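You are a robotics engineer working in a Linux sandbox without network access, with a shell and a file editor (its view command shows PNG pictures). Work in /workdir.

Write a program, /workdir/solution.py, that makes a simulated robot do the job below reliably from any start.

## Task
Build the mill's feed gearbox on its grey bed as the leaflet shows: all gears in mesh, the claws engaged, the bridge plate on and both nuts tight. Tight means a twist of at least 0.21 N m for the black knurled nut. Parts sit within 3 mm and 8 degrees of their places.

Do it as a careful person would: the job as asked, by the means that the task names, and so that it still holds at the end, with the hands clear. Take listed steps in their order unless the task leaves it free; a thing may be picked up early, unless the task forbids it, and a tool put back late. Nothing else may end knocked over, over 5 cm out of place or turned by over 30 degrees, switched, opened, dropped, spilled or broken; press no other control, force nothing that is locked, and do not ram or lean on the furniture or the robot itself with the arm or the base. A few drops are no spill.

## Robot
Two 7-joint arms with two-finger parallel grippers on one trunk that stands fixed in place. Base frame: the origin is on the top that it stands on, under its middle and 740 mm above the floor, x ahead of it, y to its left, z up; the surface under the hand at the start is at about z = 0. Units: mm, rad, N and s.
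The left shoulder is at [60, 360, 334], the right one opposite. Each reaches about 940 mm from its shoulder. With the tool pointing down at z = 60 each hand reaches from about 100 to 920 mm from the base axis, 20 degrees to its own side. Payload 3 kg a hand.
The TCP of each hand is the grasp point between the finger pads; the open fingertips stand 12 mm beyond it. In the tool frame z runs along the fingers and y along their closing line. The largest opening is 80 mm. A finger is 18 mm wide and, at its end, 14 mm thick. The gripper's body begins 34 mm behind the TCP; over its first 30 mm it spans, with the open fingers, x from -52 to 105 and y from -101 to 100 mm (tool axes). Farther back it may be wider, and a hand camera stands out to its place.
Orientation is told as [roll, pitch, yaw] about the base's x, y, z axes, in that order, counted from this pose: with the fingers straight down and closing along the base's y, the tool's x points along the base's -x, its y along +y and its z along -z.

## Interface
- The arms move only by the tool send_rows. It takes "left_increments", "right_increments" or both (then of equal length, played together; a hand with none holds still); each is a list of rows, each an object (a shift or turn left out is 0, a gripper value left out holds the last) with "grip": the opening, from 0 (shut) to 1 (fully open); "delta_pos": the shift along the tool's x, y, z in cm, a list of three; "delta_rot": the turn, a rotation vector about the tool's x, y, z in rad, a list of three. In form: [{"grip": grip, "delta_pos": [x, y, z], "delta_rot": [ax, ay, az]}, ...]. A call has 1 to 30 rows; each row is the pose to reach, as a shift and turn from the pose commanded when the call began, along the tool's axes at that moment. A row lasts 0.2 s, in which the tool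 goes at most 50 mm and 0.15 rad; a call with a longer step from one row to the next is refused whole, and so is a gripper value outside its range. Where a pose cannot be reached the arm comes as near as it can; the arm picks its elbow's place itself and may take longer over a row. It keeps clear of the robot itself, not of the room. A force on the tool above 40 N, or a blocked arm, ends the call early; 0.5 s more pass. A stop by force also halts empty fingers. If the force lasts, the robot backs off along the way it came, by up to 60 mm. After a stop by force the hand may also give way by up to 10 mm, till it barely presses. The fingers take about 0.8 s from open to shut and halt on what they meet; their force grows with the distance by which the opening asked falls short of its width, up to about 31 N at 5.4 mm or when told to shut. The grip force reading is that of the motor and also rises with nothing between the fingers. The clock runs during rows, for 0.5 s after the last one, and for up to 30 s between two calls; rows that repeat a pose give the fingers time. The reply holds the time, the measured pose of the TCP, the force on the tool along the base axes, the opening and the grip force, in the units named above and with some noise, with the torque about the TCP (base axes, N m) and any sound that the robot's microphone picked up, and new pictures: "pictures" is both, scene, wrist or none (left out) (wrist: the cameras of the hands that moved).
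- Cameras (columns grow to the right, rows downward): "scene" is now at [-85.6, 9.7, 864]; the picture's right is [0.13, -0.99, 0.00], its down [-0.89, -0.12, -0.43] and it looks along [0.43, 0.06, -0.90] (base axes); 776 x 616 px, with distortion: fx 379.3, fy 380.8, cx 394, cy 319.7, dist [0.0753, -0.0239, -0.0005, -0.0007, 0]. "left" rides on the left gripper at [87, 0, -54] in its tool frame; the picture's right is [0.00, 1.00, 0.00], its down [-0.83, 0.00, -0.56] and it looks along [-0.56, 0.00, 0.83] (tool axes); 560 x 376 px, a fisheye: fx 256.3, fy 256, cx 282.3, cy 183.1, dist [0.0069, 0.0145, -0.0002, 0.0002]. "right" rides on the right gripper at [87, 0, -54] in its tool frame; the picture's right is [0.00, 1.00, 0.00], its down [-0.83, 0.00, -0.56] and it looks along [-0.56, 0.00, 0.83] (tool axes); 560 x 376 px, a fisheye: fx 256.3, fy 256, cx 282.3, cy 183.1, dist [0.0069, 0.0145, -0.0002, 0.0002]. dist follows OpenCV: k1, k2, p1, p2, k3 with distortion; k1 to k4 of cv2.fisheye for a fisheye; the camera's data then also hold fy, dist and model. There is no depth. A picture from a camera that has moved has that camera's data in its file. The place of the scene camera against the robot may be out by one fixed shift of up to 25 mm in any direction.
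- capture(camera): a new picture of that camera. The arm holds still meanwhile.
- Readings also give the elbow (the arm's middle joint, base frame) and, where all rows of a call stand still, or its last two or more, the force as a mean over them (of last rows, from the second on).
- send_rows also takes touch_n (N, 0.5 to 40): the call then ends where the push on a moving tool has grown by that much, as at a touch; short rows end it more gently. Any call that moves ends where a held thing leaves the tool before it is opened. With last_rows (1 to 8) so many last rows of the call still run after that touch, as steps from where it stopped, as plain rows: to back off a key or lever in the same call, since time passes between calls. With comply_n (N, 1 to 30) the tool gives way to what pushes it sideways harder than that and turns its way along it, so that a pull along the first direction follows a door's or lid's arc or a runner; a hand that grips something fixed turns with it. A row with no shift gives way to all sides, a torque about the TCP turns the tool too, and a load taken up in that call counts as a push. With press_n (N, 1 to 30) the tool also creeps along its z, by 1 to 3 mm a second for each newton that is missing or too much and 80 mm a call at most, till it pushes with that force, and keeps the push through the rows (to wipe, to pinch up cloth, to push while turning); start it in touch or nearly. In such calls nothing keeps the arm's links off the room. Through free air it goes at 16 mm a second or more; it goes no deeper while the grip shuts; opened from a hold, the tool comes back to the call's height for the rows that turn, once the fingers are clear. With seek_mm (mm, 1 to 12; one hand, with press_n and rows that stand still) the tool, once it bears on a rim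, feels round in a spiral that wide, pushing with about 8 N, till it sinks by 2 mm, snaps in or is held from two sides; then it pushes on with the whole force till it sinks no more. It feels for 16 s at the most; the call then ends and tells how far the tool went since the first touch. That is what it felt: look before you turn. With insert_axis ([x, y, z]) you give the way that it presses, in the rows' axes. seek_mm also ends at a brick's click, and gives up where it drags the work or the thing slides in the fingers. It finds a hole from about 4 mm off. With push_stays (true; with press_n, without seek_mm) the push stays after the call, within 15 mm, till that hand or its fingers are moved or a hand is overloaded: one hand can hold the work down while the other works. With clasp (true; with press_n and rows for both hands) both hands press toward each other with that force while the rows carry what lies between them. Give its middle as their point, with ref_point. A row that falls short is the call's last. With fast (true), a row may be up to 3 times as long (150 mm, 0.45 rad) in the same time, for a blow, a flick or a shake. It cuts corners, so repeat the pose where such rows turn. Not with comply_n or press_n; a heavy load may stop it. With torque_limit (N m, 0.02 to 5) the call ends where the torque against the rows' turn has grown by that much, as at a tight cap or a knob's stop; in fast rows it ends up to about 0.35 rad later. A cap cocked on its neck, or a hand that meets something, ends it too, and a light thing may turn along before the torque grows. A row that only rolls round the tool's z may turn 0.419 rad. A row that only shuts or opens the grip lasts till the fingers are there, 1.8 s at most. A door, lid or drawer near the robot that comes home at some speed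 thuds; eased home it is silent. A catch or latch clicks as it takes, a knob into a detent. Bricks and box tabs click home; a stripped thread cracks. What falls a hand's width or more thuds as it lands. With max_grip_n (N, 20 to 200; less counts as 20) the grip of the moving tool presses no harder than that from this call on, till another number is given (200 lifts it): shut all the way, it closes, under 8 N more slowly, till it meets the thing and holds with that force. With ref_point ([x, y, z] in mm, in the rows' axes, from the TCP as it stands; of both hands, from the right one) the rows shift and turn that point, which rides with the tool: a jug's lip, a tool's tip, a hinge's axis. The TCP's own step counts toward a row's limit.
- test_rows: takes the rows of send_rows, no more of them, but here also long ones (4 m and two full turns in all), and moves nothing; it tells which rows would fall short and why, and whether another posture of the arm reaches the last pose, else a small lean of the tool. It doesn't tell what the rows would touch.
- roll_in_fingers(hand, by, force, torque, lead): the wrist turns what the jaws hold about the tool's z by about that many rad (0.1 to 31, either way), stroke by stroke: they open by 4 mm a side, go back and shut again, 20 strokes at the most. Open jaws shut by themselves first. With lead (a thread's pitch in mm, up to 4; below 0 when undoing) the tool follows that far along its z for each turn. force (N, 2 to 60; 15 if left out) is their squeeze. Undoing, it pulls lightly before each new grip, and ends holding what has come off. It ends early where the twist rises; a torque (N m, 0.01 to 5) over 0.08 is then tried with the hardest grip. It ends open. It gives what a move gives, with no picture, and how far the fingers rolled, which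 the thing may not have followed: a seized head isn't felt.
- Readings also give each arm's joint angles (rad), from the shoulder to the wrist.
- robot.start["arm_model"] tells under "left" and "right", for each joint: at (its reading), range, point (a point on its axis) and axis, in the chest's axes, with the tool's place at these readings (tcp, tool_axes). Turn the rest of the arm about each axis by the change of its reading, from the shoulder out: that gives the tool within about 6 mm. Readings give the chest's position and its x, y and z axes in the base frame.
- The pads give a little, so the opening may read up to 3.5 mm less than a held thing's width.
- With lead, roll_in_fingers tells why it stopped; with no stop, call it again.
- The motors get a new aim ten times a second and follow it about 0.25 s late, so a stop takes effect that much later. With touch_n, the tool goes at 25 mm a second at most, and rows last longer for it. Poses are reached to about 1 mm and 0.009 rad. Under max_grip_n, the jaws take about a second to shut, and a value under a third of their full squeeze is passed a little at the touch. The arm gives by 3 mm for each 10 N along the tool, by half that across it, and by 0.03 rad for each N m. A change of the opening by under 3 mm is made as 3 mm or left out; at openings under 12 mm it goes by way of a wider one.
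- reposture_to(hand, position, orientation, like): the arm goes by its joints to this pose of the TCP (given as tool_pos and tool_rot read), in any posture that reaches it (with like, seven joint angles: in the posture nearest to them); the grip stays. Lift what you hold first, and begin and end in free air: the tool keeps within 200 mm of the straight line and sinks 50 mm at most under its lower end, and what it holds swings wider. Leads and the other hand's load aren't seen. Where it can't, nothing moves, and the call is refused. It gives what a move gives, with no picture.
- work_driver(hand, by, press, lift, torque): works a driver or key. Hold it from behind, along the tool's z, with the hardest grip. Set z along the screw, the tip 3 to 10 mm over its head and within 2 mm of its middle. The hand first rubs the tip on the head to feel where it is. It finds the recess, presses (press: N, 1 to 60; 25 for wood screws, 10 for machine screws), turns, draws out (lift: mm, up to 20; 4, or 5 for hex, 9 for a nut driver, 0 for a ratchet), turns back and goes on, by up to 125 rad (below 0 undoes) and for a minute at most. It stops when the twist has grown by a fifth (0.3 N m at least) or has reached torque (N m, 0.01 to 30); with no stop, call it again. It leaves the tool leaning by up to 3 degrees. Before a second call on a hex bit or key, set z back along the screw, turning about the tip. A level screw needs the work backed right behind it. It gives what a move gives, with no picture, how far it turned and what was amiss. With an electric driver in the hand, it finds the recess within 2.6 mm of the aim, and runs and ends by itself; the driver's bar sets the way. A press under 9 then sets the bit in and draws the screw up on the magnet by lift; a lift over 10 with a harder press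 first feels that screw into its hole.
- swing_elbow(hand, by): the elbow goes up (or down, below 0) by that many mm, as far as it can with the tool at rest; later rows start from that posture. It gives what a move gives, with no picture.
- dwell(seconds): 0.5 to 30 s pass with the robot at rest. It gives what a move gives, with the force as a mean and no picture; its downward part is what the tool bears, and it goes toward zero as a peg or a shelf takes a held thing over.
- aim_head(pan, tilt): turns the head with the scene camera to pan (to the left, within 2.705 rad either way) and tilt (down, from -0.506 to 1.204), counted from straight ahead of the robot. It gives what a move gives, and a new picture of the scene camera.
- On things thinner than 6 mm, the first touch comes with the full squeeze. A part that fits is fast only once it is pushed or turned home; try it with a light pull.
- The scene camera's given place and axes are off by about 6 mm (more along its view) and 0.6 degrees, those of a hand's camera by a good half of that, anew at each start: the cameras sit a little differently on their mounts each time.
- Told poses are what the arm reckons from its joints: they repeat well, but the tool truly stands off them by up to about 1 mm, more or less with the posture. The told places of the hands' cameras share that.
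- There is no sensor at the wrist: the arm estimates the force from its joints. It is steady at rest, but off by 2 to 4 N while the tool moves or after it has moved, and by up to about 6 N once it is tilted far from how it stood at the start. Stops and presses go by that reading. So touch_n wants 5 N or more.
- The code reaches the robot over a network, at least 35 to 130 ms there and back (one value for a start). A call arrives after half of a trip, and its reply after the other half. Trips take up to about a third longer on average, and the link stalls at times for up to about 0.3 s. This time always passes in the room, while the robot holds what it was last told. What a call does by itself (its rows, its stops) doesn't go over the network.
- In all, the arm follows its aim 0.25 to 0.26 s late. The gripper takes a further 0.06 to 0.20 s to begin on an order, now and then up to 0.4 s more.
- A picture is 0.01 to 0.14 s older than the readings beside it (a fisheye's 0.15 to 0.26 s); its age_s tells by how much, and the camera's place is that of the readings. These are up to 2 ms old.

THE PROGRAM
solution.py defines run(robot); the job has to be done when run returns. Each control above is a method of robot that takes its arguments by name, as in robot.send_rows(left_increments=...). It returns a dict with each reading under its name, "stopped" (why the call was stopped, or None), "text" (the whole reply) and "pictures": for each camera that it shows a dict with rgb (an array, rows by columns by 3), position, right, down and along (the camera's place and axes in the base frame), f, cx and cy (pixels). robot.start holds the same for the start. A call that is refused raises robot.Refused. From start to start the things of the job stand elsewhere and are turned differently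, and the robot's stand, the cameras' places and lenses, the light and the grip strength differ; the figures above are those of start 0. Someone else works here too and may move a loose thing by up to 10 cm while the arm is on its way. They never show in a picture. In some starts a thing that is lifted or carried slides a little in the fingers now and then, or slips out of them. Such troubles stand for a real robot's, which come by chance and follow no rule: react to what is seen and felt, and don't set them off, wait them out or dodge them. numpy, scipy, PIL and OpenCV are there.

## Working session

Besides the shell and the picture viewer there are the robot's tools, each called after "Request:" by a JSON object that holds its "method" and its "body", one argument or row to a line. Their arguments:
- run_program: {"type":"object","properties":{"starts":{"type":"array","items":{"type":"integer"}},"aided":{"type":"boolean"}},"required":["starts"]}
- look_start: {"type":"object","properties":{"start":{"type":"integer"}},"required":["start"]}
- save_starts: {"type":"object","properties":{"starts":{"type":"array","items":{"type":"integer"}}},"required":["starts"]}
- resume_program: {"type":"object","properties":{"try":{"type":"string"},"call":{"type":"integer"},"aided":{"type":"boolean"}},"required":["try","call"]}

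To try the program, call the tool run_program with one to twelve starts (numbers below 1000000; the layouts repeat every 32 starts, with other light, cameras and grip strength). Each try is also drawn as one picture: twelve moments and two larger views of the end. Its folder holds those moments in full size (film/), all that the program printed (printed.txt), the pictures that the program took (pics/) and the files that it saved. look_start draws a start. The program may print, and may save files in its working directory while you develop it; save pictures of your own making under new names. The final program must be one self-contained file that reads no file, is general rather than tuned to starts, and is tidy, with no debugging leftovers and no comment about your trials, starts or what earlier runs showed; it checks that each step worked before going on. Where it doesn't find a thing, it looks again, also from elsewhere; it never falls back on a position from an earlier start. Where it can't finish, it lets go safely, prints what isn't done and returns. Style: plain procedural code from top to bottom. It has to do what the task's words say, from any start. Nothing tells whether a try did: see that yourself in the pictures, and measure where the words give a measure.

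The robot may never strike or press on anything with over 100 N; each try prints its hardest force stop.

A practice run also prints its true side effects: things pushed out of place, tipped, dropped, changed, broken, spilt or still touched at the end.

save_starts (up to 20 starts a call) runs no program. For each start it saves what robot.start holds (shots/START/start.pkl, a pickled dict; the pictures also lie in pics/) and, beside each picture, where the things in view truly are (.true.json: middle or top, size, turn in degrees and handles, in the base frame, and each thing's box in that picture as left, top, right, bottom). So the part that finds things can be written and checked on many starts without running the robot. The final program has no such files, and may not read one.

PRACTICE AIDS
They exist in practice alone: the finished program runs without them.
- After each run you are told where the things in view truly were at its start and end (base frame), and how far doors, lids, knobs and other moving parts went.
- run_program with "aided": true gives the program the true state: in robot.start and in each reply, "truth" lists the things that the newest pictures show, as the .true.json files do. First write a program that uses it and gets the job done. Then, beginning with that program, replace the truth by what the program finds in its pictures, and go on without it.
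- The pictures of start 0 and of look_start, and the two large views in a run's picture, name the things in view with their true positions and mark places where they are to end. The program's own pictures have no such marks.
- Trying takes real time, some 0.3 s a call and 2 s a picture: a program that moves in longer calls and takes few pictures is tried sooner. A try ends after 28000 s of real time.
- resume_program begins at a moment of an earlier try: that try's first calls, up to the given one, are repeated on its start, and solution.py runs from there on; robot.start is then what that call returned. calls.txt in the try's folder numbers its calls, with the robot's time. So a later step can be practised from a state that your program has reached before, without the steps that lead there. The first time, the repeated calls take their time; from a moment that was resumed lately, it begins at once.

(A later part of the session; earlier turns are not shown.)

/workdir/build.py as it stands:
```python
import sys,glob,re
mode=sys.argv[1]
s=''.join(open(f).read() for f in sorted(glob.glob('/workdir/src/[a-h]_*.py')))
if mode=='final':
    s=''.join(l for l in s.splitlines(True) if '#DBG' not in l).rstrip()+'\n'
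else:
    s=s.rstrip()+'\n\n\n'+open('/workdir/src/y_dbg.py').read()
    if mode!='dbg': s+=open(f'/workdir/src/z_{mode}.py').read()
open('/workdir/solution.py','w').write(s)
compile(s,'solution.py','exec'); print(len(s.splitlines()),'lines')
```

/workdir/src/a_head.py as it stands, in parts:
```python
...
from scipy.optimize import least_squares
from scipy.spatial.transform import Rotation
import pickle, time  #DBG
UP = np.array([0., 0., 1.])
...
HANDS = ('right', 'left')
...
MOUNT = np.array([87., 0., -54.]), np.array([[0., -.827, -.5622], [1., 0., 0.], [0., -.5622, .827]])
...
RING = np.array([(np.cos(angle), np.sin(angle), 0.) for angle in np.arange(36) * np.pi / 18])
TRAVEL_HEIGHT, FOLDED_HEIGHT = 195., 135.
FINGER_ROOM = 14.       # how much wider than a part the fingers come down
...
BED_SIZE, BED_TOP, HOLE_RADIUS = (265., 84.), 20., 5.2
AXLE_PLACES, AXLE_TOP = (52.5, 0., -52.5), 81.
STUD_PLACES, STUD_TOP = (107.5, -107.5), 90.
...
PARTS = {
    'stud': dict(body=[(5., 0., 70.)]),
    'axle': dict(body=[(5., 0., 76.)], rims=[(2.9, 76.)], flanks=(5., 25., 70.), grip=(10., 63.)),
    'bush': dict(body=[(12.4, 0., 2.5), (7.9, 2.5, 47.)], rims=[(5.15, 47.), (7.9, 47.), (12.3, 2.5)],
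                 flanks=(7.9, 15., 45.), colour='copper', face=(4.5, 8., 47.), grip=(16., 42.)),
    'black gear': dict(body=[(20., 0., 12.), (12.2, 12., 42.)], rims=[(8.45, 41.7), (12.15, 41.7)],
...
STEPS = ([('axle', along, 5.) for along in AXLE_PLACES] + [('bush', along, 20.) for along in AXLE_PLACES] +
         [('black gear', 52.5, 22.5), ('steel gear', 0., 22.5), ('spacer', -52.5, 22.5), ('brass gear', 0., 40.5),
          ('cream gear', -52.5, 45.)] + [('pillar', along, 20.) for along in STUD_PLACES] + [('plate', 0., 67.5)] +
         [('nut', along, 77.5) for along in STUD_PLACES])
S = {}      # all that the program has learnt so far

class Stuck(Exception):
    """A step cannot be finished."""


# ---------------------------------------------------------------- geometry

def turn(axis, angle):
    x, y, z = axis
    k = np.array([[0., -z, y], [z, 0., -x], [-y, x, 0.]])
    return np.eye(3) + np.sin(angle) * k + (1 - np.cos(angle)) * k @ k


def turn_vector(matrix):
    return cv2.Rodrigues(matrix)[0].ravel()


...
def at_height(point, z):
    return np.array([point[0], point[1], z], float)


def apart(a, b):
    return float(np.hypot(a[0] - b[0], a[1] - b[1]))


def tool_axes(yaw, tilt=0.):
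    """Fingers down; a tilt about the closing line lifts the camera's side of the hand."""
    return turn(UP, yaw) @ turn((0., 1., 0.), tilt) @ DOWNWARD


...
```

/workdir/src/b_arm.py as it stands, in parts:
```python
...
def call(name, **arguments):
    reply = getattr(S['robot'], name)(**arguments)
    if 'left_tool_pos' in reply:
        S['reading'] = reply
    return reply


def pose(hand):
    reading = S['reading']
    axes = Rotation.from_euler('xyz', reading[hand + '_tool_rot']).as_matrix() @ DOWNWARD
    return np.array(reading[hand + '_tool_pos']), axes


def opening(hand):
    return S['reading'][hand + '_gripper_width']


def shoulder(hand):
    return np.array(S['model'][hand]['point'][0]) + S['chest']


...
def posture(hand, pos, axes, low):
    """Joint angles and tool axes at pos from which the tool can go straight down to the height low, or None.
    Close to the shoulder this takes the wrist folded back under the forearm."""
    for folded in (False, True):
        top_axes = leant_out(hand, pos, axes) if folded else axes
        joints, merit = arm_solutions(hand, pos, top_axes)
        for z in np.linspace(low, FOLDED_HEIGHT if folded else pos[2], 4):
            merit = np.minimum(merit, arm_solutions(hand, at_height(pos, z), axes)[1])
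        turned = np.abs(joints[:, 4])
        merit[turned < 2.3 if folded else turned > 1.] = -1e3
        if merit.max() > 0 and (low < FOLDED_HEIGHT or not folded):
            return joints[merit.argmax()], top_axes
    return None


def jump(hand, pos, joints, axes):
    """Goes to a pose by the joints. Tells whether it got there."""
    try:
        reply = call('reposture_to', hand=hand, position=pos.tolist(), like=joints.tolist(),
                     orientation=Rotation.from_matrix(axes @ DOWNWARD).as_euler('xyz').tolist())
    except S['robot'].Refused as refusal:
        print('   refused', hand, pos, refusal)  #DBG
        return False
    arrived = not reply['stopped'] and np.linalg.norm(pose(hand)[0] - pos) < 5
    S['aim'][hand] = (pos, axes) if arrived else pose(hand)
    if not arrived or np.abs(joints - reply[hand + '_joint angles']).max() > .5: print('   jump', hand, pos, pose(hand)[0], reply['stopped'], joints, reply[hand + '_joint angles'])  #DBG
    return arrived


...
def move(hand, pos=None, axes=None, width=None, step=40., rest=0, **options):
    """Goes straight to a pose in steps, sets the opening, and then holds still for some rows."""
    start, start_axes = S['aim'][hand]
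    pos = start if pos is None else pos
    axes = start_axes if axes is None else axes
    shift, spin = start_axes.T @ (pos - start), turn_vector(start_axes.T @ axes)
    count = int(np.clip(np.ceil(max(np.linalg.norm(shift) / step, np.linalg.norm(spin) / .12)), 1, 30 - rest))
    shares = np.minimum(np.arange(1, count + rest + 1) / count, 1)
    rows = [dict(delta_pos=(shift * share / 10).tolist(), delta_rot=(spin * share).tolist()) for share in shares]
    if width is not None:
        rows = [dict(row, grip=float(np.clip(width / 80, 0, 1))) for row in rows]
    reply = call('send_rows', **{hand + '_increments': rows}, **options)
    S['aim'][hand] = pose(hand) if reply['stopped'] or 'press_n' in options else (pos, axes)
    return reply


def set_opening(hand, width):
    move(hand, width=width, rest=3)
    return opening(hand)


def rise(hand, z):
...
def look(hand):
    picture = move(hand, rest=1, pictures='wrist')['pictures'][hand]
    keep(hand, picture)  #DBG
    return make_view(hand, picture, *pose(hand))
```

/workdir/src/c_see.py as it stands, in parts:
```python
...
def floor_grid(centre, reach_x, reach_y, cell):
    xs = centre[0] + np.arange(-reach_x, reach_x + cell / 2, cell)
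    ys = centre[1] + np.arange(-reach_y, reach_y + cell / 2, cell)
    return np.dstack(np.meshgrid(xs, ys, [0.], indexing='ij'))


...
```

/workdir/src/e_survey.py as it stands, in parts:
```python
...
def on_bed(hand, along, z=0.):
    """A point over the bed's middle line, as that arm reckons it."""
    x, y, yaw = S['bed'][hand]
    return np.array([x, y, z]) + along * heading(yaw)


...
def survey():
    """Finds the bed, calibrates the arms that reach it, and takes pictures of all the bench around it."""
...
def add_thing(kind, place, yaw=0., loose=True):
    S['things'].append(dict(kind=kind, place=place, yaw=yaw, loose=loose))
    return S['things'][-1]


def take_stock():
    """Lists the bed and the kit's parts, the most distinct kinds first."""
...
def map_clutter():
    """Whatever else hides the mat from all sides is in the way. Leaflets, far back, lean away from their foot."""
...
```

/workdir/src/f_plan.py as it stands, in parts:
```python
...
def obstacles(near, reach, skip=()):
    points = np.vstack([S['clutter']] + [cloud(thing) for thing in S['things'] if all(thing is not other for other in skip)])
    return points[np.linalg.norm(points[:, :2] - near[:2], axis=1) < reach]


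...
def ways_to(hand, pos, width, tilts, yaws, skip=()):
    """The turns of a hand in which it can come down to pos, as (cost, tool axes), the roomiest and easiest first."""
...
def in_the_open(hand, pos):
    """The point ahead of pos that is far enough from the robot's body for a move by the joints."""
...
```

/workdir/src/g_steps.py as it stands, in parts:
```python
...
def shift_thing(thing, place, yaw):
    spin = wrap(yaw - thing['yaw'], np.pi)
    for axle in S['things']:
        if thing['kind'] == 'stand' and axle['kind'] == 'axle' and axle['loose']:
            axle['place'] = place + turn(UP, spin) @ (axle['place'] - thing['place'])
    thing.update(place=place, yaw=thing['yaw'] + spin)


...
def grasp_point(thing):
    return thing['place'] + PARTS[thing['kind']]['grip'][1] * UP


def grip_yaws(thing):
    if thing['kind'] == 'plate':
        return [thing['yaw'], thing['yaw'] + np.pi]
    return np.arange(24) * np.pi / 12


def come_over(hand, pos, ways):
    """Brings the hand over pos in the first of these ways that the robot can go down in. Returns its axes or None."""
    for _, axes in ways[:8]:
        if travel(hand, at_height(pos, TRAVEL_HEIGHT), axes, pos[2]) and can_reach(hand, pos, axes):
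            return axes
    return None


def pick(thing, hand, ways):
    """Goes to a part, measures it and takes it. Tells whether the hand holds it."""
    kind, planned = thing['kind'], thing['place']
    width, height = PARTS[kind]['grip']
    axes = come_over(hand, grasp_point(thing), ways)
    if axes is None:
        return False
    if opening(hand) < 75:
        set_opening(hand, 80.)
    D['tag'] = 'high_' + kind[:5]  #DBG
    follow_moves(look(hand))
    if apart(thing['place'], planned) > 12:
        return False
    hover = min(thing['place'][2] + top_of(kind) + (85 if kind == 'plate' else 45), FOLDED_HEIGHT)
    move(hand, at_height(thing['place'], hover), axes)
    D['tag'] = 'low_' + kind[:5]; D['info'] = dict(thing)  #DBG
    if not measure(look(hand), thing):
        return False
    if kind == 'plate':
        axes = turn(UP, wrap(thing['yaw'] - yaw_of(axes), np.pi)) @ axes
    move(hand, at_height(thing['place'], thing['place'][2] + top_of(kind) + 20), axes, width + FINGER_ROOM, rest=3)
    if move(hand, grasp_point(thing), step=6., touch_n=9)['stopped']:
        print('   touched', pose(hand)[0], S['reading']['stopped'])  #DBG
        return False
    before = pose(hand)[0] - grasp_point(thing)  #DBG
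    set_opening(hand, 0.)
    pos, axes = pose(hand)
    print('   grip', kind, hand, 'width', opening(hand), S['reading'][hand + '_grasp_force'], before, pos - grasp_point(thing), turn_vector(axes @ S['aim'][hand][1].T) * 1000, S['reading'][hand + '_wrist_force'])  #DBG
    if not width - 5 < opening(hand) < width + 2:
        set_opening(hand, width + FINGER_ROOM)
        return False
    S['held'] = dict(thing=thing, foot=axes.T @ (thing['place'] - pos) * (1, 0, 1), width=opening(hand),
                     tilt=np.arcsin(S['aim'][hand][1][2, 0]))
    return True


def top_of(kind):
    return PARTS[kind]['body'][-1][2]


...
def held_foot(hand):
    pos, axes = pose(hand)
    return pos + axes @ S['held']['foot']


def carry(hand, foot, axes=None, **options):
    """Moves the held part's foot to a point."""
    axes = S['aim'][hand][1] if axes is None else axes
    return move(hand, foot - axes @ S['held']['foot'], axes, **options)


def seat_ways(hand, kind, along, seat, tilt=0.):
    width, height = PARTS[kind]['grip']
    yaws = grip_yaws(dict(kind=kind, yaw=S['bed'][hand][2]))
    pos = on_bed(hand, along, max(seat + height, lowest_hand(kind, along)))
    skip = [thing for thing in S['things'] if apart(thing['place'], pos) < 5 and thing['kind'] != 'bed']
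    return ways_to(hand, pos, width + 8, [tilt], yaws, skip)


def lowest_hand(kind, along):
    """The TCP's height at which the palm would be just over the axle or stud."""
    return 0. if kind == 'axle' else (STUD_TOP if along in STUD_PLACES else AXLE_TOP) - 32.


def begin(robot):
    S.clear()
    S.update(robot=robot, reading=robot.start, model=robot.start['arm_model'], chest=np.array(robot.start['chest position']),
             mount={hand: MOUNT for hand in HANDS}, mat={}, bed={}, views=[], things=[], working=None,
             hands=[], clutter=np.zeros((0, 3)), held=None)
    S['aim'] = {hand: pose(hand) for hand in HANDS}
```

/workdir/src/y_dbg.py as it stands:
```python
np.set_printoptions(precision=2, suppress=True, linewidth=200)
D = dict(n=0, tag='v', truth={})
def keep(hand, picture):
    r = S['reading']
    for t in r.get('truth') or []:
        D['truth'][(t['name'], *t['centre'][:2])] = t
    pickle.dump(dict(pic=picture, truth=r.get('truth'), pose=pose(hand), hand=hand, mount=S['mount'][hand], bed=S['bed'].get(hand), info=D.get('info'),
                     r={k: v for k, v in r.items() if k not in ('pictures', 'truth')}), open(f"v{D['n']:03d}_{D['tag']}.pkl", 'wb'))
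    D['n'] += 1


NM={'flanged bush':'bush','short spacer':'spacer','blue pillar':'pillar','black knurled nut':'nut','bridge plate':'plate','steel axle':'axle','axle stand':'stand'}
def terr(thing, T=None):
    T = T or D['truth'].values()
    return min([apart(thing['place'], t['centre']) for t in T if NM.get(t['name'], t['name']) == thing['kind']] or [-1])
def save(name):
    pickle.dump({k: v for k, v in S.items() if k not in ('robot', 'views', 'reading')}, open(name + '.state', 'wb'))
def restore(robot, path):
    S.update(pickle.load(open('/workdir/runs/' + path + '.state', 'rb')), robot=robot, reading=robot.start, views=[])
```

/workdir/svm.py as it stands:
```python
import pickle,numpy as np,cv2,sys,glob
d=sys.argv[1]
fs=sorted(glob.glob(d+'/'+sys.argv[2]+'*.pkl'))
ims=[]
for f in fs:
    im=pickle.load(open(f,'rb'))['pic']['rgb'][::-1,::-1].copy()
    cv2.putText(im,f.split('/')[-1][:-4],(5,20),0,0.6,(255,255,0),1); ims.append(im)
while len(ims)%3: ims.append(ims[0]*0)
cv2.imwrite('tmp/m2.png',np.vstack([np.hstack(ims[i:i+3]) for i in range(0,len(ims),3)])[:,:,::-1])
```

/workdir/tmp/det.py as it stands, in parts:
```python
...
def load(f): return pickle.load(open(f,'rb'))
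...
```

```bash
cd /workdir; cut -c1-210 runs/017_start32/printed.txt | sed -n '14,75p' | grep -v "test_rows \[ 216"; ls runs/017_start32 | grep bush | tr '\n' ' '
```

```text
   down [-0.05  0.2   4.9 ] stopped in row 11 (right hand): the forc [-1.1, 0.6, 2.2] [0.02, 0.07, 0.05]
   truth [('steel ax', [267.0, 57.0, 43.0], [5.0, 81.0], 0, -88.0)]
axle -52.5 right [318.83 349.41   6.  ] cost 2.0 0.2 t 179.8
   fit axle [319.23 349.71   6.  ] moved [0.4 0.3 0. ] score 0.81 truth 0.4
   grip axle right width 9.2 39.9 [ 0.17  0.09 -0.4 ] [ 0.07  0.19 -0.5 ] [-3.42  1.15  3.4 ] [1.1, 0.9, 0.7]
   over [ 0.01 -0.55 -0.  ]
   down [0.08 0.23 5.3 ]  [-0.4, -3.4, 6.4] [0.05, 0.27, 0.11]
   truth [('steel ax', [267.0, 5.0, 43.0], [5.0, 81.0], 0, -102.0)]
bush 52.5 left [502.   221.43   0.  ] cost 0.2 0.5 t 210.6
   fit bush [501.7  222.13   0.  ] moved [-0.3  0.7  0. ] score 0.91 truth 0.3
   grip bush left width 15.2 39.7 [ 0.3   0.37 -0.2 ] [ 0.2   0.27 -0.1 ] [2. 2. 2.] [-0.4, 1.0, 1.6]
   over [ 0.1  -0.11  0.3 ]
   down [ 0.2   0.49 19.8 ] stopped in row 30 (left hand): the force [-0.1, -0.4, 0.8] [-0.15, -0.01, 0.26]
   truth [('flanged ', [267.0, 110.0, 44.0], [20.0, 67.0], 0, -98.0), ('steel ax', [267.0, 110.0, 43.0], [5.0, 81.0], 0, -88.0)]
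bush 0.0 right [174.   123.43   0.  ] cost 1.0 0.6 t 245.7
   fit bush [172.5  122.63   0.  ] moved [-1.5 -0.8  0. ] score 0.94 truth 0.6
   grip bush right width 15.2 40.4 [ 0.1  -0.33  0.4 ] [ 0.   -0.23  0.4 ] [ 1.93  0.52 -1.8 ] [-1.3, -1.5, 2.8]
   over [-0.1  -0.03  0.4 ]
   down [ 0.4   0.07 19.8 ] stopped in row 30 (right hand): the forc [-0.7, -1.0, 2.5] [-0.09, 0.03, 0.11]
   truth [('steel ax', [267.0, 58.0, 43.0], [5.0, 81.0], 0, -88.0), ('flanged ', [267.0, 58.0, 44.0], [20.0, 67.0], 0, 10.0)]
bush -52.5 right [ 96.   193.43   0.  ] cost 6.7 0.5 t 284.2
   fit bush [ 94.4  194.83   0.  ] moved [-1.6  1.4  0. ] score 0.94 truth 0.4
   grip bush right width 15.2 40.2 [-0.3   0.47  0.3 ] [-0.4  -0.33  0.1 ] [-0.87 -0.5  -1.4 ] [-0.3, 0.5, 0.8]
   over [-0.28 -0.3   0.2 ]
   down [ 0.42  0.6  51.2 ] stopped in row 18 (right hand): the forc [-1.0, -1.1, 0.9] [-0.01, -0.07, 0.09]
   down [-0.69 -0.36 51.2 ] stopped in row 5 (right hand): the force [-1.9, 0.1, 1.5] [0.0, -0.24, -0.04]
   down [ 1.01  0.03 51.2 ] stopped in row 5 (right hand): the force [-1.8, 1.4, 1.1] [-0.17, -0.13, 0.13]
   down [-0.99 -0.06 51.1 ] stopped in row 4 (right hand): the force [-1.4, 0.7, 0.6] [-0.03, -0.16, 0.07]
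   down [ 0.71  0.04 51.1 ] stopped in row 5 (right hand): the force [-2.3, -0.3, 0.1] [0.15, -0.15, 0.18]
   down [-0.49  0.33 51.1 ] stopped in row 5 (right hand): the force [-0.8, -0.1, 0.9] [0.12, 0.02, 0.09]
   truth [('steel ax', [267.0, 5.0, 43.0], [5.0, 81.0], 0, -102.0)]
black gear 52.5 right [ 432.   -226.57    0.  ] cost 0.1 0.4 t 328.9
   fit black gear [ 431.9  -227.47    0.  ] moved [-0.1 -0.9  0. ] score 0.82 truth 0.5
   grip black gear right width 24.6 40.0 [0.1  0.27 0.2 ] [0.1  0.17 0.2 ] [ 1.1  4.1 -1.6] [-0.3, -0.7, 2.8]
   over [ 0.45  0.06 -0.2 ]
   down [ 0.05  0.76 24.  ] stopped in row 30 (right hand): the forc [0.6, -0.6, 1.9] [0.06, 0.1, 0.16]
   truth [('flanged ', [267.0, 110.0, 44.0], [20.0, 67.0], 0, -98.0), ('steel ax', [267.0, 110.0, 43.0], [5.0, 81.0], 0, -88.0), ('black ge', [267.0, 110.0, 45.0], [24.0, 66.0], 0, -61.0)]
steel gear 0.0 left [470.    13.43   0.  ] cost 0.3 2.9 t 359.2
   fit steel gear [467.8   13.03   0.  ] moved [-2.2 -0.4  0. ] score 0.51 truth 1.2
   grip steel gear left width 27.6 40.1 [ 0.    0.07 -0.1 ] [ 0.    0.17 -0.1 ] [ 0.   0.  -2.2] [0.0, 0.6, 1.9]
   over [-0.41 -0.29  0.  ]
   down [-0.31  0.31 24.2 ]  [-0.6, 0.9, -0.7] [-0.13, 0.15, 0.2]
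   truth [('steel ax', [267.0, 57.0, 43.0], [5.0, 81.0], 0, -88.0), ('flanged ', [267.0, 57.0, 44.0], [20.0, 67.0], 0, 9.0), ('steel ge', [267.0, 57.0, 36.0], [24.0, 47.0], 0, 151.0)]
spacer -52.5 left [242.   -96.57   0.  ] cost 9.5 7.3 t 394.6
   fit spacer [241.6  -95.77   0.  ] moved [-0.4  0.8  0. ] score 0.82 truth 0.6
   grip spacer left width 23.5 39.5 [-0.1   0.27 -0.1 ] [-0.1   0.17  0.  ] [ 2.   2.  -0.2] [-1.2, 0.2, 1.5]
   over [-0.06  0.   -0.3 ]
   down [-0.46 -0.2  22.7 ]  [-0.6, 0.3, 0.2] [-0.18, 0.01, 0.17]
   truth [('steel ax', [267.0, 5.0, 43.0], [5.0, 81.0], 0, -102.0), ('short sp', [267.0, 4.0, 32.0], [20.0, 43.0], 0, 103.0)]
brass gear 0.0 right [ 216.   -274.57    0.  ] cost 4.3 0.1 t 422.9
   refused right [ 235.09 -274.57  195.  ] it found no way there; nothing moved
brass gear 0.0 right [ 216.   -274.57    0.  ] cost 4.3 0.1 t 465.8
   refused right [ 235.09 -274.57  195.  ] it found no way there; nothing moved
v042_high_bush.pkl v043_low_bush.pkl v044_held_bush.pkl v045_set_bush.pkl v046_high_bush.pkl v047_low_bush.pkl v048_held_bush.pkl v049_set_bush.pkl v050_high_bush.pkl v051_low_bush.pkl v052_held_bush.pkl v053_set_bush.pkl 
```

```bash
cd /workdir; python3 svm.py runs/017_start32 'v05[1-6]'; python3 - <<'EOF'
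import pickle
for f in ('v051_low_bush','v052_held_bush','v053_set_bush'):
    d=pickle.load(open(f'/workdir/runs/017_start32/{f}.pkl','rb'))
    print(d['r']['t'],d['r']['right_gripper_width'],[(t['centre'],t['tilt'],t['yaw']) for t in d['truth'] if 'bush' in t['name']], d['r']['text'][-200:].replace('\n','|'))
EOF
awk '$2>284 && $2<322' runs/017_start32/calls.txt | tr '\n' ';'; ls runs/017_start32/film
```

```text
293.1 80.0 [([267.0, 110.0, 44.0], 0, -98.0), ([267.0, 58.0, 44.0], 0, 10.0), ([94.0, 195.0, 24.0], 0, 75.0)] 0.1]|right joints allow a turn about the tool's z of: [1.047, -0.349]|chest position: [-0.1, -0.2, 333.8]|chest axes: [[1.0, 0.0, 0.0], [0.0, 1.0, 0.0], [0.0, 0.0, 1.0]]|head pan, tilt: [0.023, 1.138]
299.8 0.0 [([267.0, 110.0, 44.0], 0, -98.0), ([267.0, 58.0, 44.0], 0, 10.0), ([167.0, 225.0, 10.0], 96, 119.0)]  626.1]|right joints allow a turn about the tool's z of: [1.571, 0.0]|chest position: [-0.1, -0.2, 333.8]|chest axes: [[1.0, 0.0, 0.0], [0.0, 1.0, 0.0], [0.0, 0.0, 1.0]]|head pan, tilt: [0.023, 1.138]
328.9 79.8 [([267.0, 110.0, 44.0], 0, -98.0), ([267.0, 58.0, 44.0], 0, 10.0), ([167.0, 225.0, 10.0], 96, 119.0)] 8.0]|right joints allow a turn about the tool's z of: [2.443, -3.142]|chest position: [-0.1, -0.2, 333.8]|chest axes: [[1.0, 0.0, 0.0], [0.0, 1.0, 0.0], [0.0, 0.0, 1.0]]|head pan, tilt: [0.023, 1.138]
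187 284.2 s send_rows;188 285.4 s send_rows;189 288.0 s reposture_to;190 288.0 s test_rows;191 289.8 s send_rows;192 289.8 s test_rows;193 290.7 s send_rows;194 292.1 s send_rows;195 293.1 s send_rows;196 294.4 s send_rows;197 296.0 s send_rows;198 297.5 s send_rows;199 298.9 s send_rows;200 299.8 s send_rows;201 301.6 s send_rows;202 303.4 s reposture_to;203 303.4 s test_rows;204 304.7 s send_rows;205 308.9 s send_rows;206 309.6 s send_rows;207 310.4 s send_rows;208 311.8 s send_rows;209 312.6 s send_rows;210 313.3 s send_rows;211 314.8 s send_rows;212 315.5 s send_rows;213 316.2 s send_rows;214 317.6 s send_rows;215 318.4 s send_rows;216 319.1 s send_rows;217 320.6 s send_rows;218 321.4 s send_rows;00_0s.png
01_25s.png
02_49s.png
03_78s.png
04_107s.png
05_138s.png
06_184s.png
07_229s.png
08_285s.png
09_354s.png
10_443s.png
11_538s.png
```

View /workdir/tmp/m2.png

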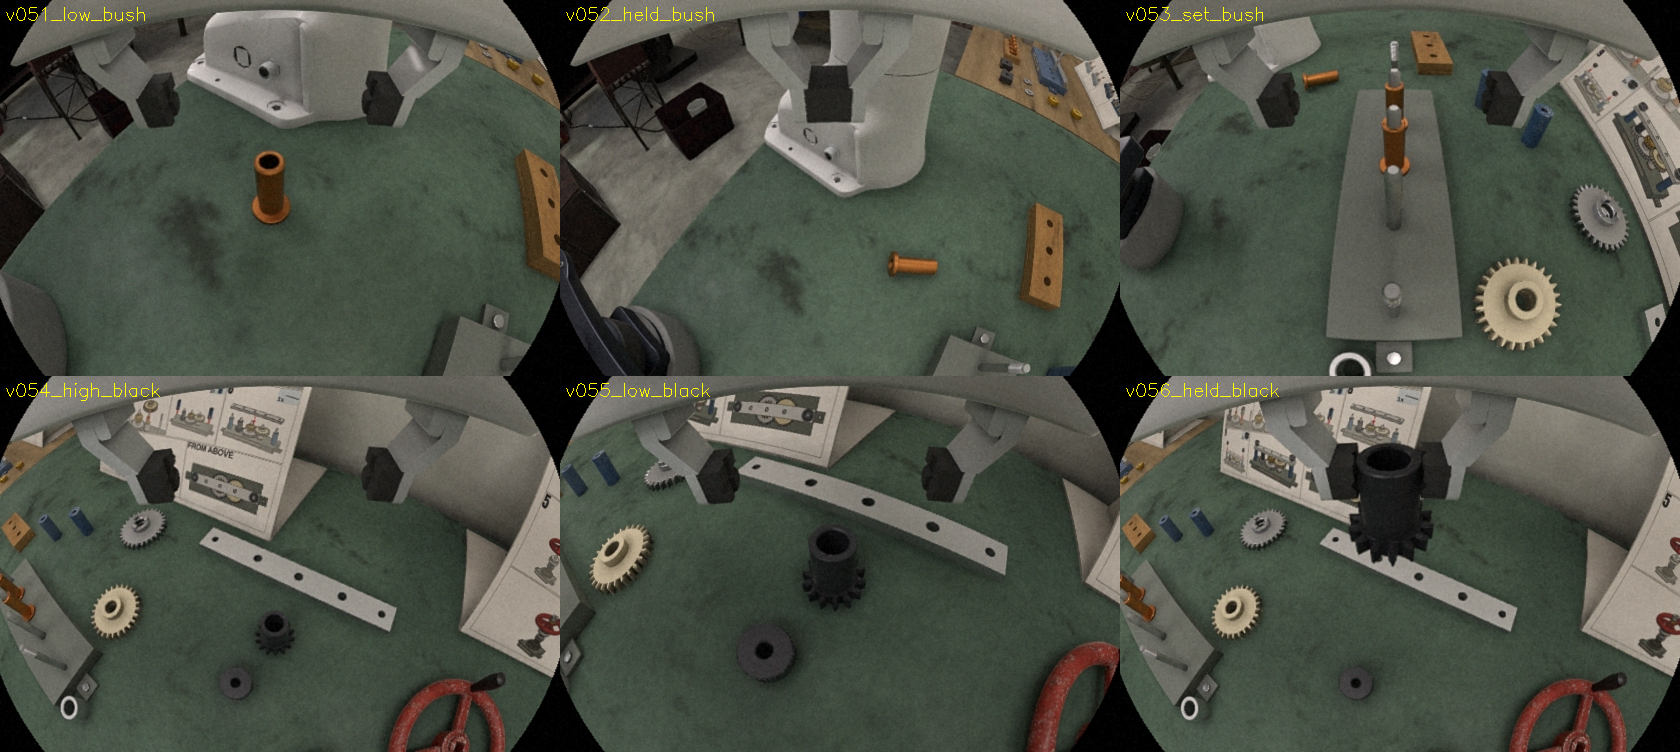

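```bash
cd /workdir; cat > src/z_t2.py <<'EOF'
def run(robot):
    restore(robot,'017_start32/step4')
    h='right'
    S['aim'][h]=pose(h); print(pose(h)[0],opening(h))
    rise(h,195)
    r=S['reading']; print(r['stopped'],pose(h)[0],opening(h),r['t'],[k for k in r if 'left' not in k and 'right' not in k]); print(r['text'][:300])
    r=call('dwell',seconds=1); print([k for k in r if 'left' not in k and 'right' not in k],r.get('sound'))
EOF
python3 build.py t2
```

```text
894 lines
```

Request:
{"method": "resume_program", "body": {
  "try": "017_start32",
  "call": 198
}}

```text
start 32: the program ran to its end; ended at 300 s after 2 calls; force stops 0; side effects: none; picture: runs/018_start32/film.png
truly, at the start (base frame, mm): steel axle middle [319.0, 351.0, 44.0], turned -88.0 degrees; flanged bush middle [502.0, 222.0, 24.0], turned -8.0 degrees; steel axle middle [321.0, 311.0, 44.0], turned -88.0 degrees; flanged bush middle [173.0, 123.0, 24.0], turned -66.0 degrees; steel axle middle [322.0, 271.0, 44.0], turned -88.0 degrees; flanged bush middle [94.0, 195.0, 24.0], turned 75.0 degrees; black gear middle [432.0, -227.0, 21.0], turned -122.0 degrees; steel gear middle [469.0, 13.0, 12.0], turned -164.0 degrees; brass gear middle [215.0, -275.0, 12.0], turned 147.0 degrees; short spacer middle [241.0, -96.0, 12.0], turned 103.0 degrees; cream gear middle [357.0, -55.0, 9.0], turned 50.0 degrees; blue pillar middle [417.0, 114.0, 24.0], turned -20.0 degrees; blue pillar middle [375.0, 176.0, 24.0], turned -37.0 degrees; bridge plate middle [503.0, -209.0, 5.0], turned 91.0 degrees; black knurled nut middle [372.0, -221.0, 9.0], turned 86.0 degrees; black knurled nut middle [339.0, -324.0, 9.0], turned -27.0 degrees
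truly, at the end (base frame, mm): steel axle middle [267.0, 5.0, 43.0], turned -102.0 degrees; flanged bush middle [267.0, 110.0, 44.0], turned -98.0 degrees; steel axle middle [267.0, 58.0, 43.0], turned -88.0 degrees; flanged bush middle [267.0, 58.0, 44.0], turned 10.0 degrees; steel axle middle [267.0, 110.0, 43.0], turned -88.0 degrees; flanged bush middle [167.0, 225.0, 10.0], turned 119.0 degrees; black gear middle [432.0, -227.0, 21.0], turned -122.0 degrees; steel gear middle [469.0, 13.0, 12.0], turned -164.0 degrees; brass gear middle [215.0, -275.0, 12.0], turned 147.0 degrees; short spacer middle [241.0, -96.0, 12.0], turned 103.0 degrees; cream gear middle [357.0, -55.0, 9.0], turned 50.0 degrees; blue pillar middle [417.0, 114.0, 24.0], turned -20.0 degrees; blue pillar middle [375.0, 176.0, 24.0], turned -37.0 degrees; bridge plate middle [503.0, -209.0, 5.0], turned 91.0 degrees; black knurled nut middle [372.0, -221.0, 9.0], turned 86.0 degrees; axle stand middle [320.0, 309.0, 10.0], turned -88.0 degrees
[ 94.  194.1  42.2] 15.2
stopped in row 4 (right hand): the held thing left the tool; the commanded pose is now the measured one [ 94.7 193.9 194.9] 0.0 298.8 ['stopped', 'text', 't', 'chest position', 'chest axes', 'head pan, tilt', 'pictures']
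t: 298.8
left_tool_pos: [136.4, 803.2, 379.9]
left_tool_rot: [-0.002, 0.002, 1.4]
left_wrist_force: [0.1, 0.7, 1.3]
left_torque: [-0.31, 0.09, 0.11]
left_gripper_width: 79.8
left_grasp_force: 0.0
left_joint angles: [-1.349, -0.328, -0.047, 2.297, -0.014, 1.176, 0.01]
left_elbow: [51.0, 337.9, 659.9]
['stopped', 'text', 't', 'chest position', 'chest axes', 'head pan, tilt', 'pictures'] None
```

```bash
cd /workdir
python3 - <<'EOF'
p='/workdir/src/a_head.py'
s=open(p).read()
s=s.replace("body=[(12.4, 0., 2.5), (7.9, 2.5, 47.)], rims=[(5.15, 47.), (7.9, 47.), (12.3, 2.5)]","body=[(12.4, 0., 4.), (7.9, 4., 47.)], rims=[(5.15, 47.), (7.9, 47.), (12.3, 4.)]")
s=s.replace("52.5, 22.5), ('steel gear', 0., 22.5), ('spacer', -52.5, 22.5), ('brass gear', 0., 40.5)","52.5, 24.), ('steel gear', 0., 24.), ('spacer', -52.5, 24.), ('brass gear', 0., 42.)").replace("-52.5, 45.)]","-52.5, 46.5)]")
s=s.replace('''class Stuck(Exception):
    """A step cannot be finished."""
''','''class Stuck(Exception):
    """A step cannot be finished."""


class Dropped(Exception):
    """The part has left the fingers."""
''')
open(p,'w').write(s)
p='/workdir/src/b_arm.py'
s=open(p).read()
s=s.replace("        merit[turned < 2.3 if folded else turned > 1.] = -1e3\n        if merit.max() > 0 and (low < FOLDED_HEIGHT or not folded):","        merit[turned < 2.3 if folded else turned > 1.] = -1e3\n        merit -= 300 * np.maximum(turned - 2.55, 0)\n        if merit.max() > 0 and not (folded and (low > FOLDED_HEIGHT or apart(pos, shoulder(hand)) < 210)):")
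s=s.replace("""    S['aim'][hand] = (pos, axes) if arrived else pose(hand)
""","""    S['aim'][hand] = (pos, axes) if arrived else pose(hand)
    check_hold(hand)
""")
s=s.replace("""else (pos, axes)
    return reply
""","""else (pos, axes)
    check_hold(hand)
    return reply
""")
s=s.replace("def jump(",'''def check_hold(hand):
    held = S['held']
    if held and held['hand'] == hand and ('left the tool' in (S['reading']['stopped'] or '') or opening(hand) < held['width'] - 5):
        raise Dropped


def jump(''')
open(p,'w').write(s)
p='/workdir/src/g_steps.py'
s=open(p).read()
s=s.replace("S['held'] = dict(thing=thing, foot","S['held'] = dict(thing=thing, hand=hand, foot")
s=s.replace("""    before = pose(hand)[0] - grasp_point(thing)  #DBG
""","")
s=s.replace("""S['reading'][hand + '_grasp_force'], before, pos - grasp_point(thing), turn_vector(axes @ S['aim'][hand][1].T) * 1000, S['reading'][hand + '_wrist_force'])""","pos - grasp_point(thing))")
old=s[s.index("def begin("):]
new='''def let_go(hand):
    """Opens the fingers a little, lifts them clear and opens them fully."""
    width, S['held'] = S['held']['width'], None
    set_opening(hand, width + 11)
    rise(hand, FOLDED_HEIGHT)
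    set_opening(hand, 80.)


def lower(hand, goal, z, step=2.):
    """Lowers the held part over the goal till its foot is at z or it touches. Returns the foot's height."""
    for _ in range(3):
        rest = (S['aim'][hand][0] + S['aim'][hand][1] @ S['held']['foot'])[2] - z
        if rest < .1 or carry(hand, at_height(goal, z + max(rest - 30 * step, 0)), step=step, touch_n=8)['stopped']:
            break
    print('   down', held_foot(hand) - at_height(goal, 0), (S['reading']['stopped'] or '')[:18], S['reading'][hand + '_wrist_force'])  #DBG
    return held_foot(hand)[2]


def free_spots(thing, near):
    """Places on the open mat where a part can be put down and taken again upright, the best first."""
    spots = floor_grid((370, S['bed'][S['hands'][0]][1]), 120, 360, 20.).reshape(-1, 3)
    points = obstacles(spots.mean(0), 550., [thing])
    room = KDTree(points[:, :2]).query(spots[:, :2])[0] - PARTS[thing['kind']]['body'][0][0]
    reach = np.array([np.linalg.norm(spots - at_height(shoulder(hand), 0), axis=1) for hand in HANDS])
    good = (room > 15) & (reach.min(0) > 330) & (reach[HANDS.index(S['working'])] < 680)
    cost = np.maximum(60 - room, 0) + .03 * np.linalg.norm(spots - near, axis=1)
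    return spots[good][np.argsort(cost[good])]


def put_down(hand):
    """Puts the held part on a free place of the mat."""
    held = S['held']
    thing = held['thing']
    for place in free_spots(thing, S['aim'][hand][0])[:12:2]:
        pos = place + PARTS[thing['kind']]['grip'][1] * UP
        axes = come_over(hand, pos, ways_to(hand, pos, held['width'] + 11, [held['tilt']], ALL_YAWS, [thing]))
        if axes is not None:
            carry(hand, at_height(place, 20.), axes)
            lower(hand, place, -4., 1.)
            thing.update(place=at_height(held_foot(hand), 0.), failed=set())
            return let_go(hand)
    raise Stuck('no free place to put the %s down' % thing['kind'])


def entry_height(kind, along):
    return BED_TOP if kind == 'axle' else STUD_TOP if kind == 'plate' or along in STUD_PLACES else AXLE_TOP


def set_in(hand, along, seat, ways):
    """Takes the held part to its place and lowers it home, turning it where teeth or claws meet end on."""
    thing = S['held']['thing']
    kind = thing['kind']
    height = PARTS[kind]['grip'][1]
    axes = come_over(hand, on_bed(hand, along, seat + height), ways)
    if axes is None:
        return False
    goal = on_bed(hand, along, entry_height(kind, along) + 5)
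    D['tag'] = 'held_' + kind[:5]; D['info'] = dict(S['held']); look(hand); held_error(hand)  #DBG
    carry(hand, goal, axes)
    bottom = max(seat - 1.5, lowest_hand(kind, along) - height)
    pitch = 2 * np.pi / (3 if kind == 'brass gear' else PARTS[kind].get('teeth', 99))
    for share in (.5, .25, -.25, .12, -.38, .38, -.12, None):
        z = lower(hand, goal, bottom)
        if z < max(seat, bottom) + 2 or kind == 'nut' or share is None:
            break
        carry(hand, at_height(goal, z + 3))
        carry(hand, at_height(goal, z + 3), turn(UP, share * pitch) @ axes)
    if kind == 'nut': save('nut'); print('nut at', S['reading']['t']); raise Stuck('nut')  #DBG
    let_go(hand)
    thing.update(place=on_bed(hand, along, seat), yaw=S['bed'][hand][2], loose=False)
    D['tag'] = 'set_' + kind[:5]; D['info'] = dict(thing); look(hand); print('   truth', tr(goal, kind))  #DBG
    return True


def plans_for(kind, along, seat):
    """The ways of getting a part of that kind as (cost, part, hand, tilt, ways at the part, ways at its seat).
    A plan without ways at the seat only moves the part to where it is easier to take."""
    plans = []
    for tilt in (0., .3, .55, .75, .95):
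        for hand in S['hands']:
            at_seat = seat_ways(hand, kind, along, seat, tilt) if tilt == 0 or kind == 'axle' else []
            for thing in S['things']:
                if thing['kind'] == kind and thing['loose'] and (hand, tilt) not in thing['failed']:
                    at_part = ways_to(hand, grasp_point(thing), PARTS[kind]['grip'][0] + FINGER_ROOM, [tilt], grip_yaws(thing), [thing])
                    if at_part and (at_seat or kind not in ('axle', 'plate')):
                        plans.append((at_part[0][0] + (at_seat[0][0] if at_seat else 20), thing, hand, tilt, at_part, at_seat))
        if plans and min(plan[0] for plan in plans) < 20:
            break
    return plans


def mount(kind, along, seat):
    for _ in range(10):
        plans = plans_for(kind, along, seat)
        if not plans:
            raise Stuck('no way to take the ' + kind)
        cost, thing, hand, tilt, at_part, at_seat = min(plans, key=lambda plan: plan[0])
        print(kind, along, hand, tilt, thing['place'][:2], 'cost %.1f' % cost, len(at_seat), 't', S['reading']['t'])  #DBG
        try:
            if not pick(thing, hand, at_part):
                continue
            if not at_seat:
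                put_down(hand)
            elif set_in(hand, along, seat, at_seat):
                return
            else:
                put_down(hand)
        except Dropped:
            S['held'] = None
            print('DROPPED', kind, pose(hand)[0], S['reading']['t'], S['reading']['stopped'])  #DBG
            save('drop%d' % S['reading']['t']); set_opening(hand, 80); rise(hand, TRAVEL_HEIGHT); D['tag'] = 'drop'; look(hand)  #DBG
            print('   ', [(t['centre'], t['tilt']) for t in S['reading'].get('truth', []) if NM.get(t['name'], t['name']) == kind]); thing['loose'] = False; return  #DBG
    raise Stuck('the %s could not be set in' % kind)


def begin(robot):
    S.clear()
    S.update(robot=robot, reading=robot.start, model=robot.start['arm_model'], chest=np.array(robot.start['chest position']),
             mount={hand: MOUNT for hand in HANDS}, mat={}, bed={}, views=[], things=[], working=None,
             hands=[], clutter=np.zeros((0, 3)), held=None)
    S['aim'] = {hand: pose(hand) for hand in HANDS}


def run(robot):
    begin(robot)
    try:
        survey()
        take_stock()
        map_clutter()
        save('survey')  #DBG
        for number, step in enumerate(STEPS):
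            mount(*step)
            save('step%d' % number)  #DBG
    except Stuck as trouble:
        print('Not done:', trouble)
'''
s=s.replace(old,new)
s=s.replace("    return np.arange(24) * np.pi / 12\n","    return ALL_YAWS\n")
s=s.replace("""    if axes is None:
        return False
    if opening(hand) < 75:""","""    if axes is None:
        thing['failed'].add((hand, tilt))
        return False
    if opening(hand) < 75:""").replace("def pick(thing, hand, ways):","def pick(thing, hand, tilt, ways):").replace("pick(thing, hand, at_part)","pick(thing, hand, tilt, at_part)")
s=s.replace("""width=opening(hand),
                     tilt=np.arcsin(S['aim'][hand][1][2, 0]))""","width=opening(hand), tilt=tilt)")
s=s.replace("thing.update(place=place, yaw=thing['yaw'] + spin)","thing.update(place=place, yaw=thing['yaw'] + spin, failed=set())")
open(p,'w').write(s)
p='/workdir/src/e_survey.py'
s=open(p).read()
s=s.replace("yaw=yaw, loose=loose)","yaw=yaw, loose=loose, failed=set())")
open(p,'w').write(s)
p='/workdir/src/a_head.py'
s=open(p).read()
s=s.replace("from scipy.spatial.transform","from scipy.spatial import KDTree\nfrom scipy.spatial.transform").replace("TRAVEL_HEIGHT, FOLDED","ALL_YAWS = np.arange(24) * np.pi / 12\nTRAVEL_HEIGHT, FOLDED")
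open(p,'w').write(s)
EOF
cat >> src/y_dbg.py <<'EOF'
def tr(goal, kind):
    return [(t['centre'],t['foot_top_z'],t['tilt']) for t in S['reading'].get('truth') or [] if apart(t['centre'],goal)<12 and NM.get(t['name'],t['name'])==kind]
def held_error(hand):
    kind=S['held']['thing']['kind']; pos,axes=pose(hand)
    T=[t for t in S['reading'].get('truth') or [] if NM.get(t['name'],t['name'])==kind and np.linalg.norm(t['centre']-pos)<80]
    if T:
        up=axes@tool_axes(0,S['held']['tilt']).T@UP
        e=axes.T@(T[0]['centre']-held_foot(hand)-up*top_of(kind)/2)
        t=T[0]['tilt']-np.degrees(np.arccos(min(up[2],1)))
        if np.abs(e).max()>1.3 or abs(t)>1.5: print('   SLID',kind,e,'tilt',T[0]['tilt'],t,'width',opening(hand)-S['held']['width'])


EOF
python3 build.py dbg
```

```text
1042 lines
```

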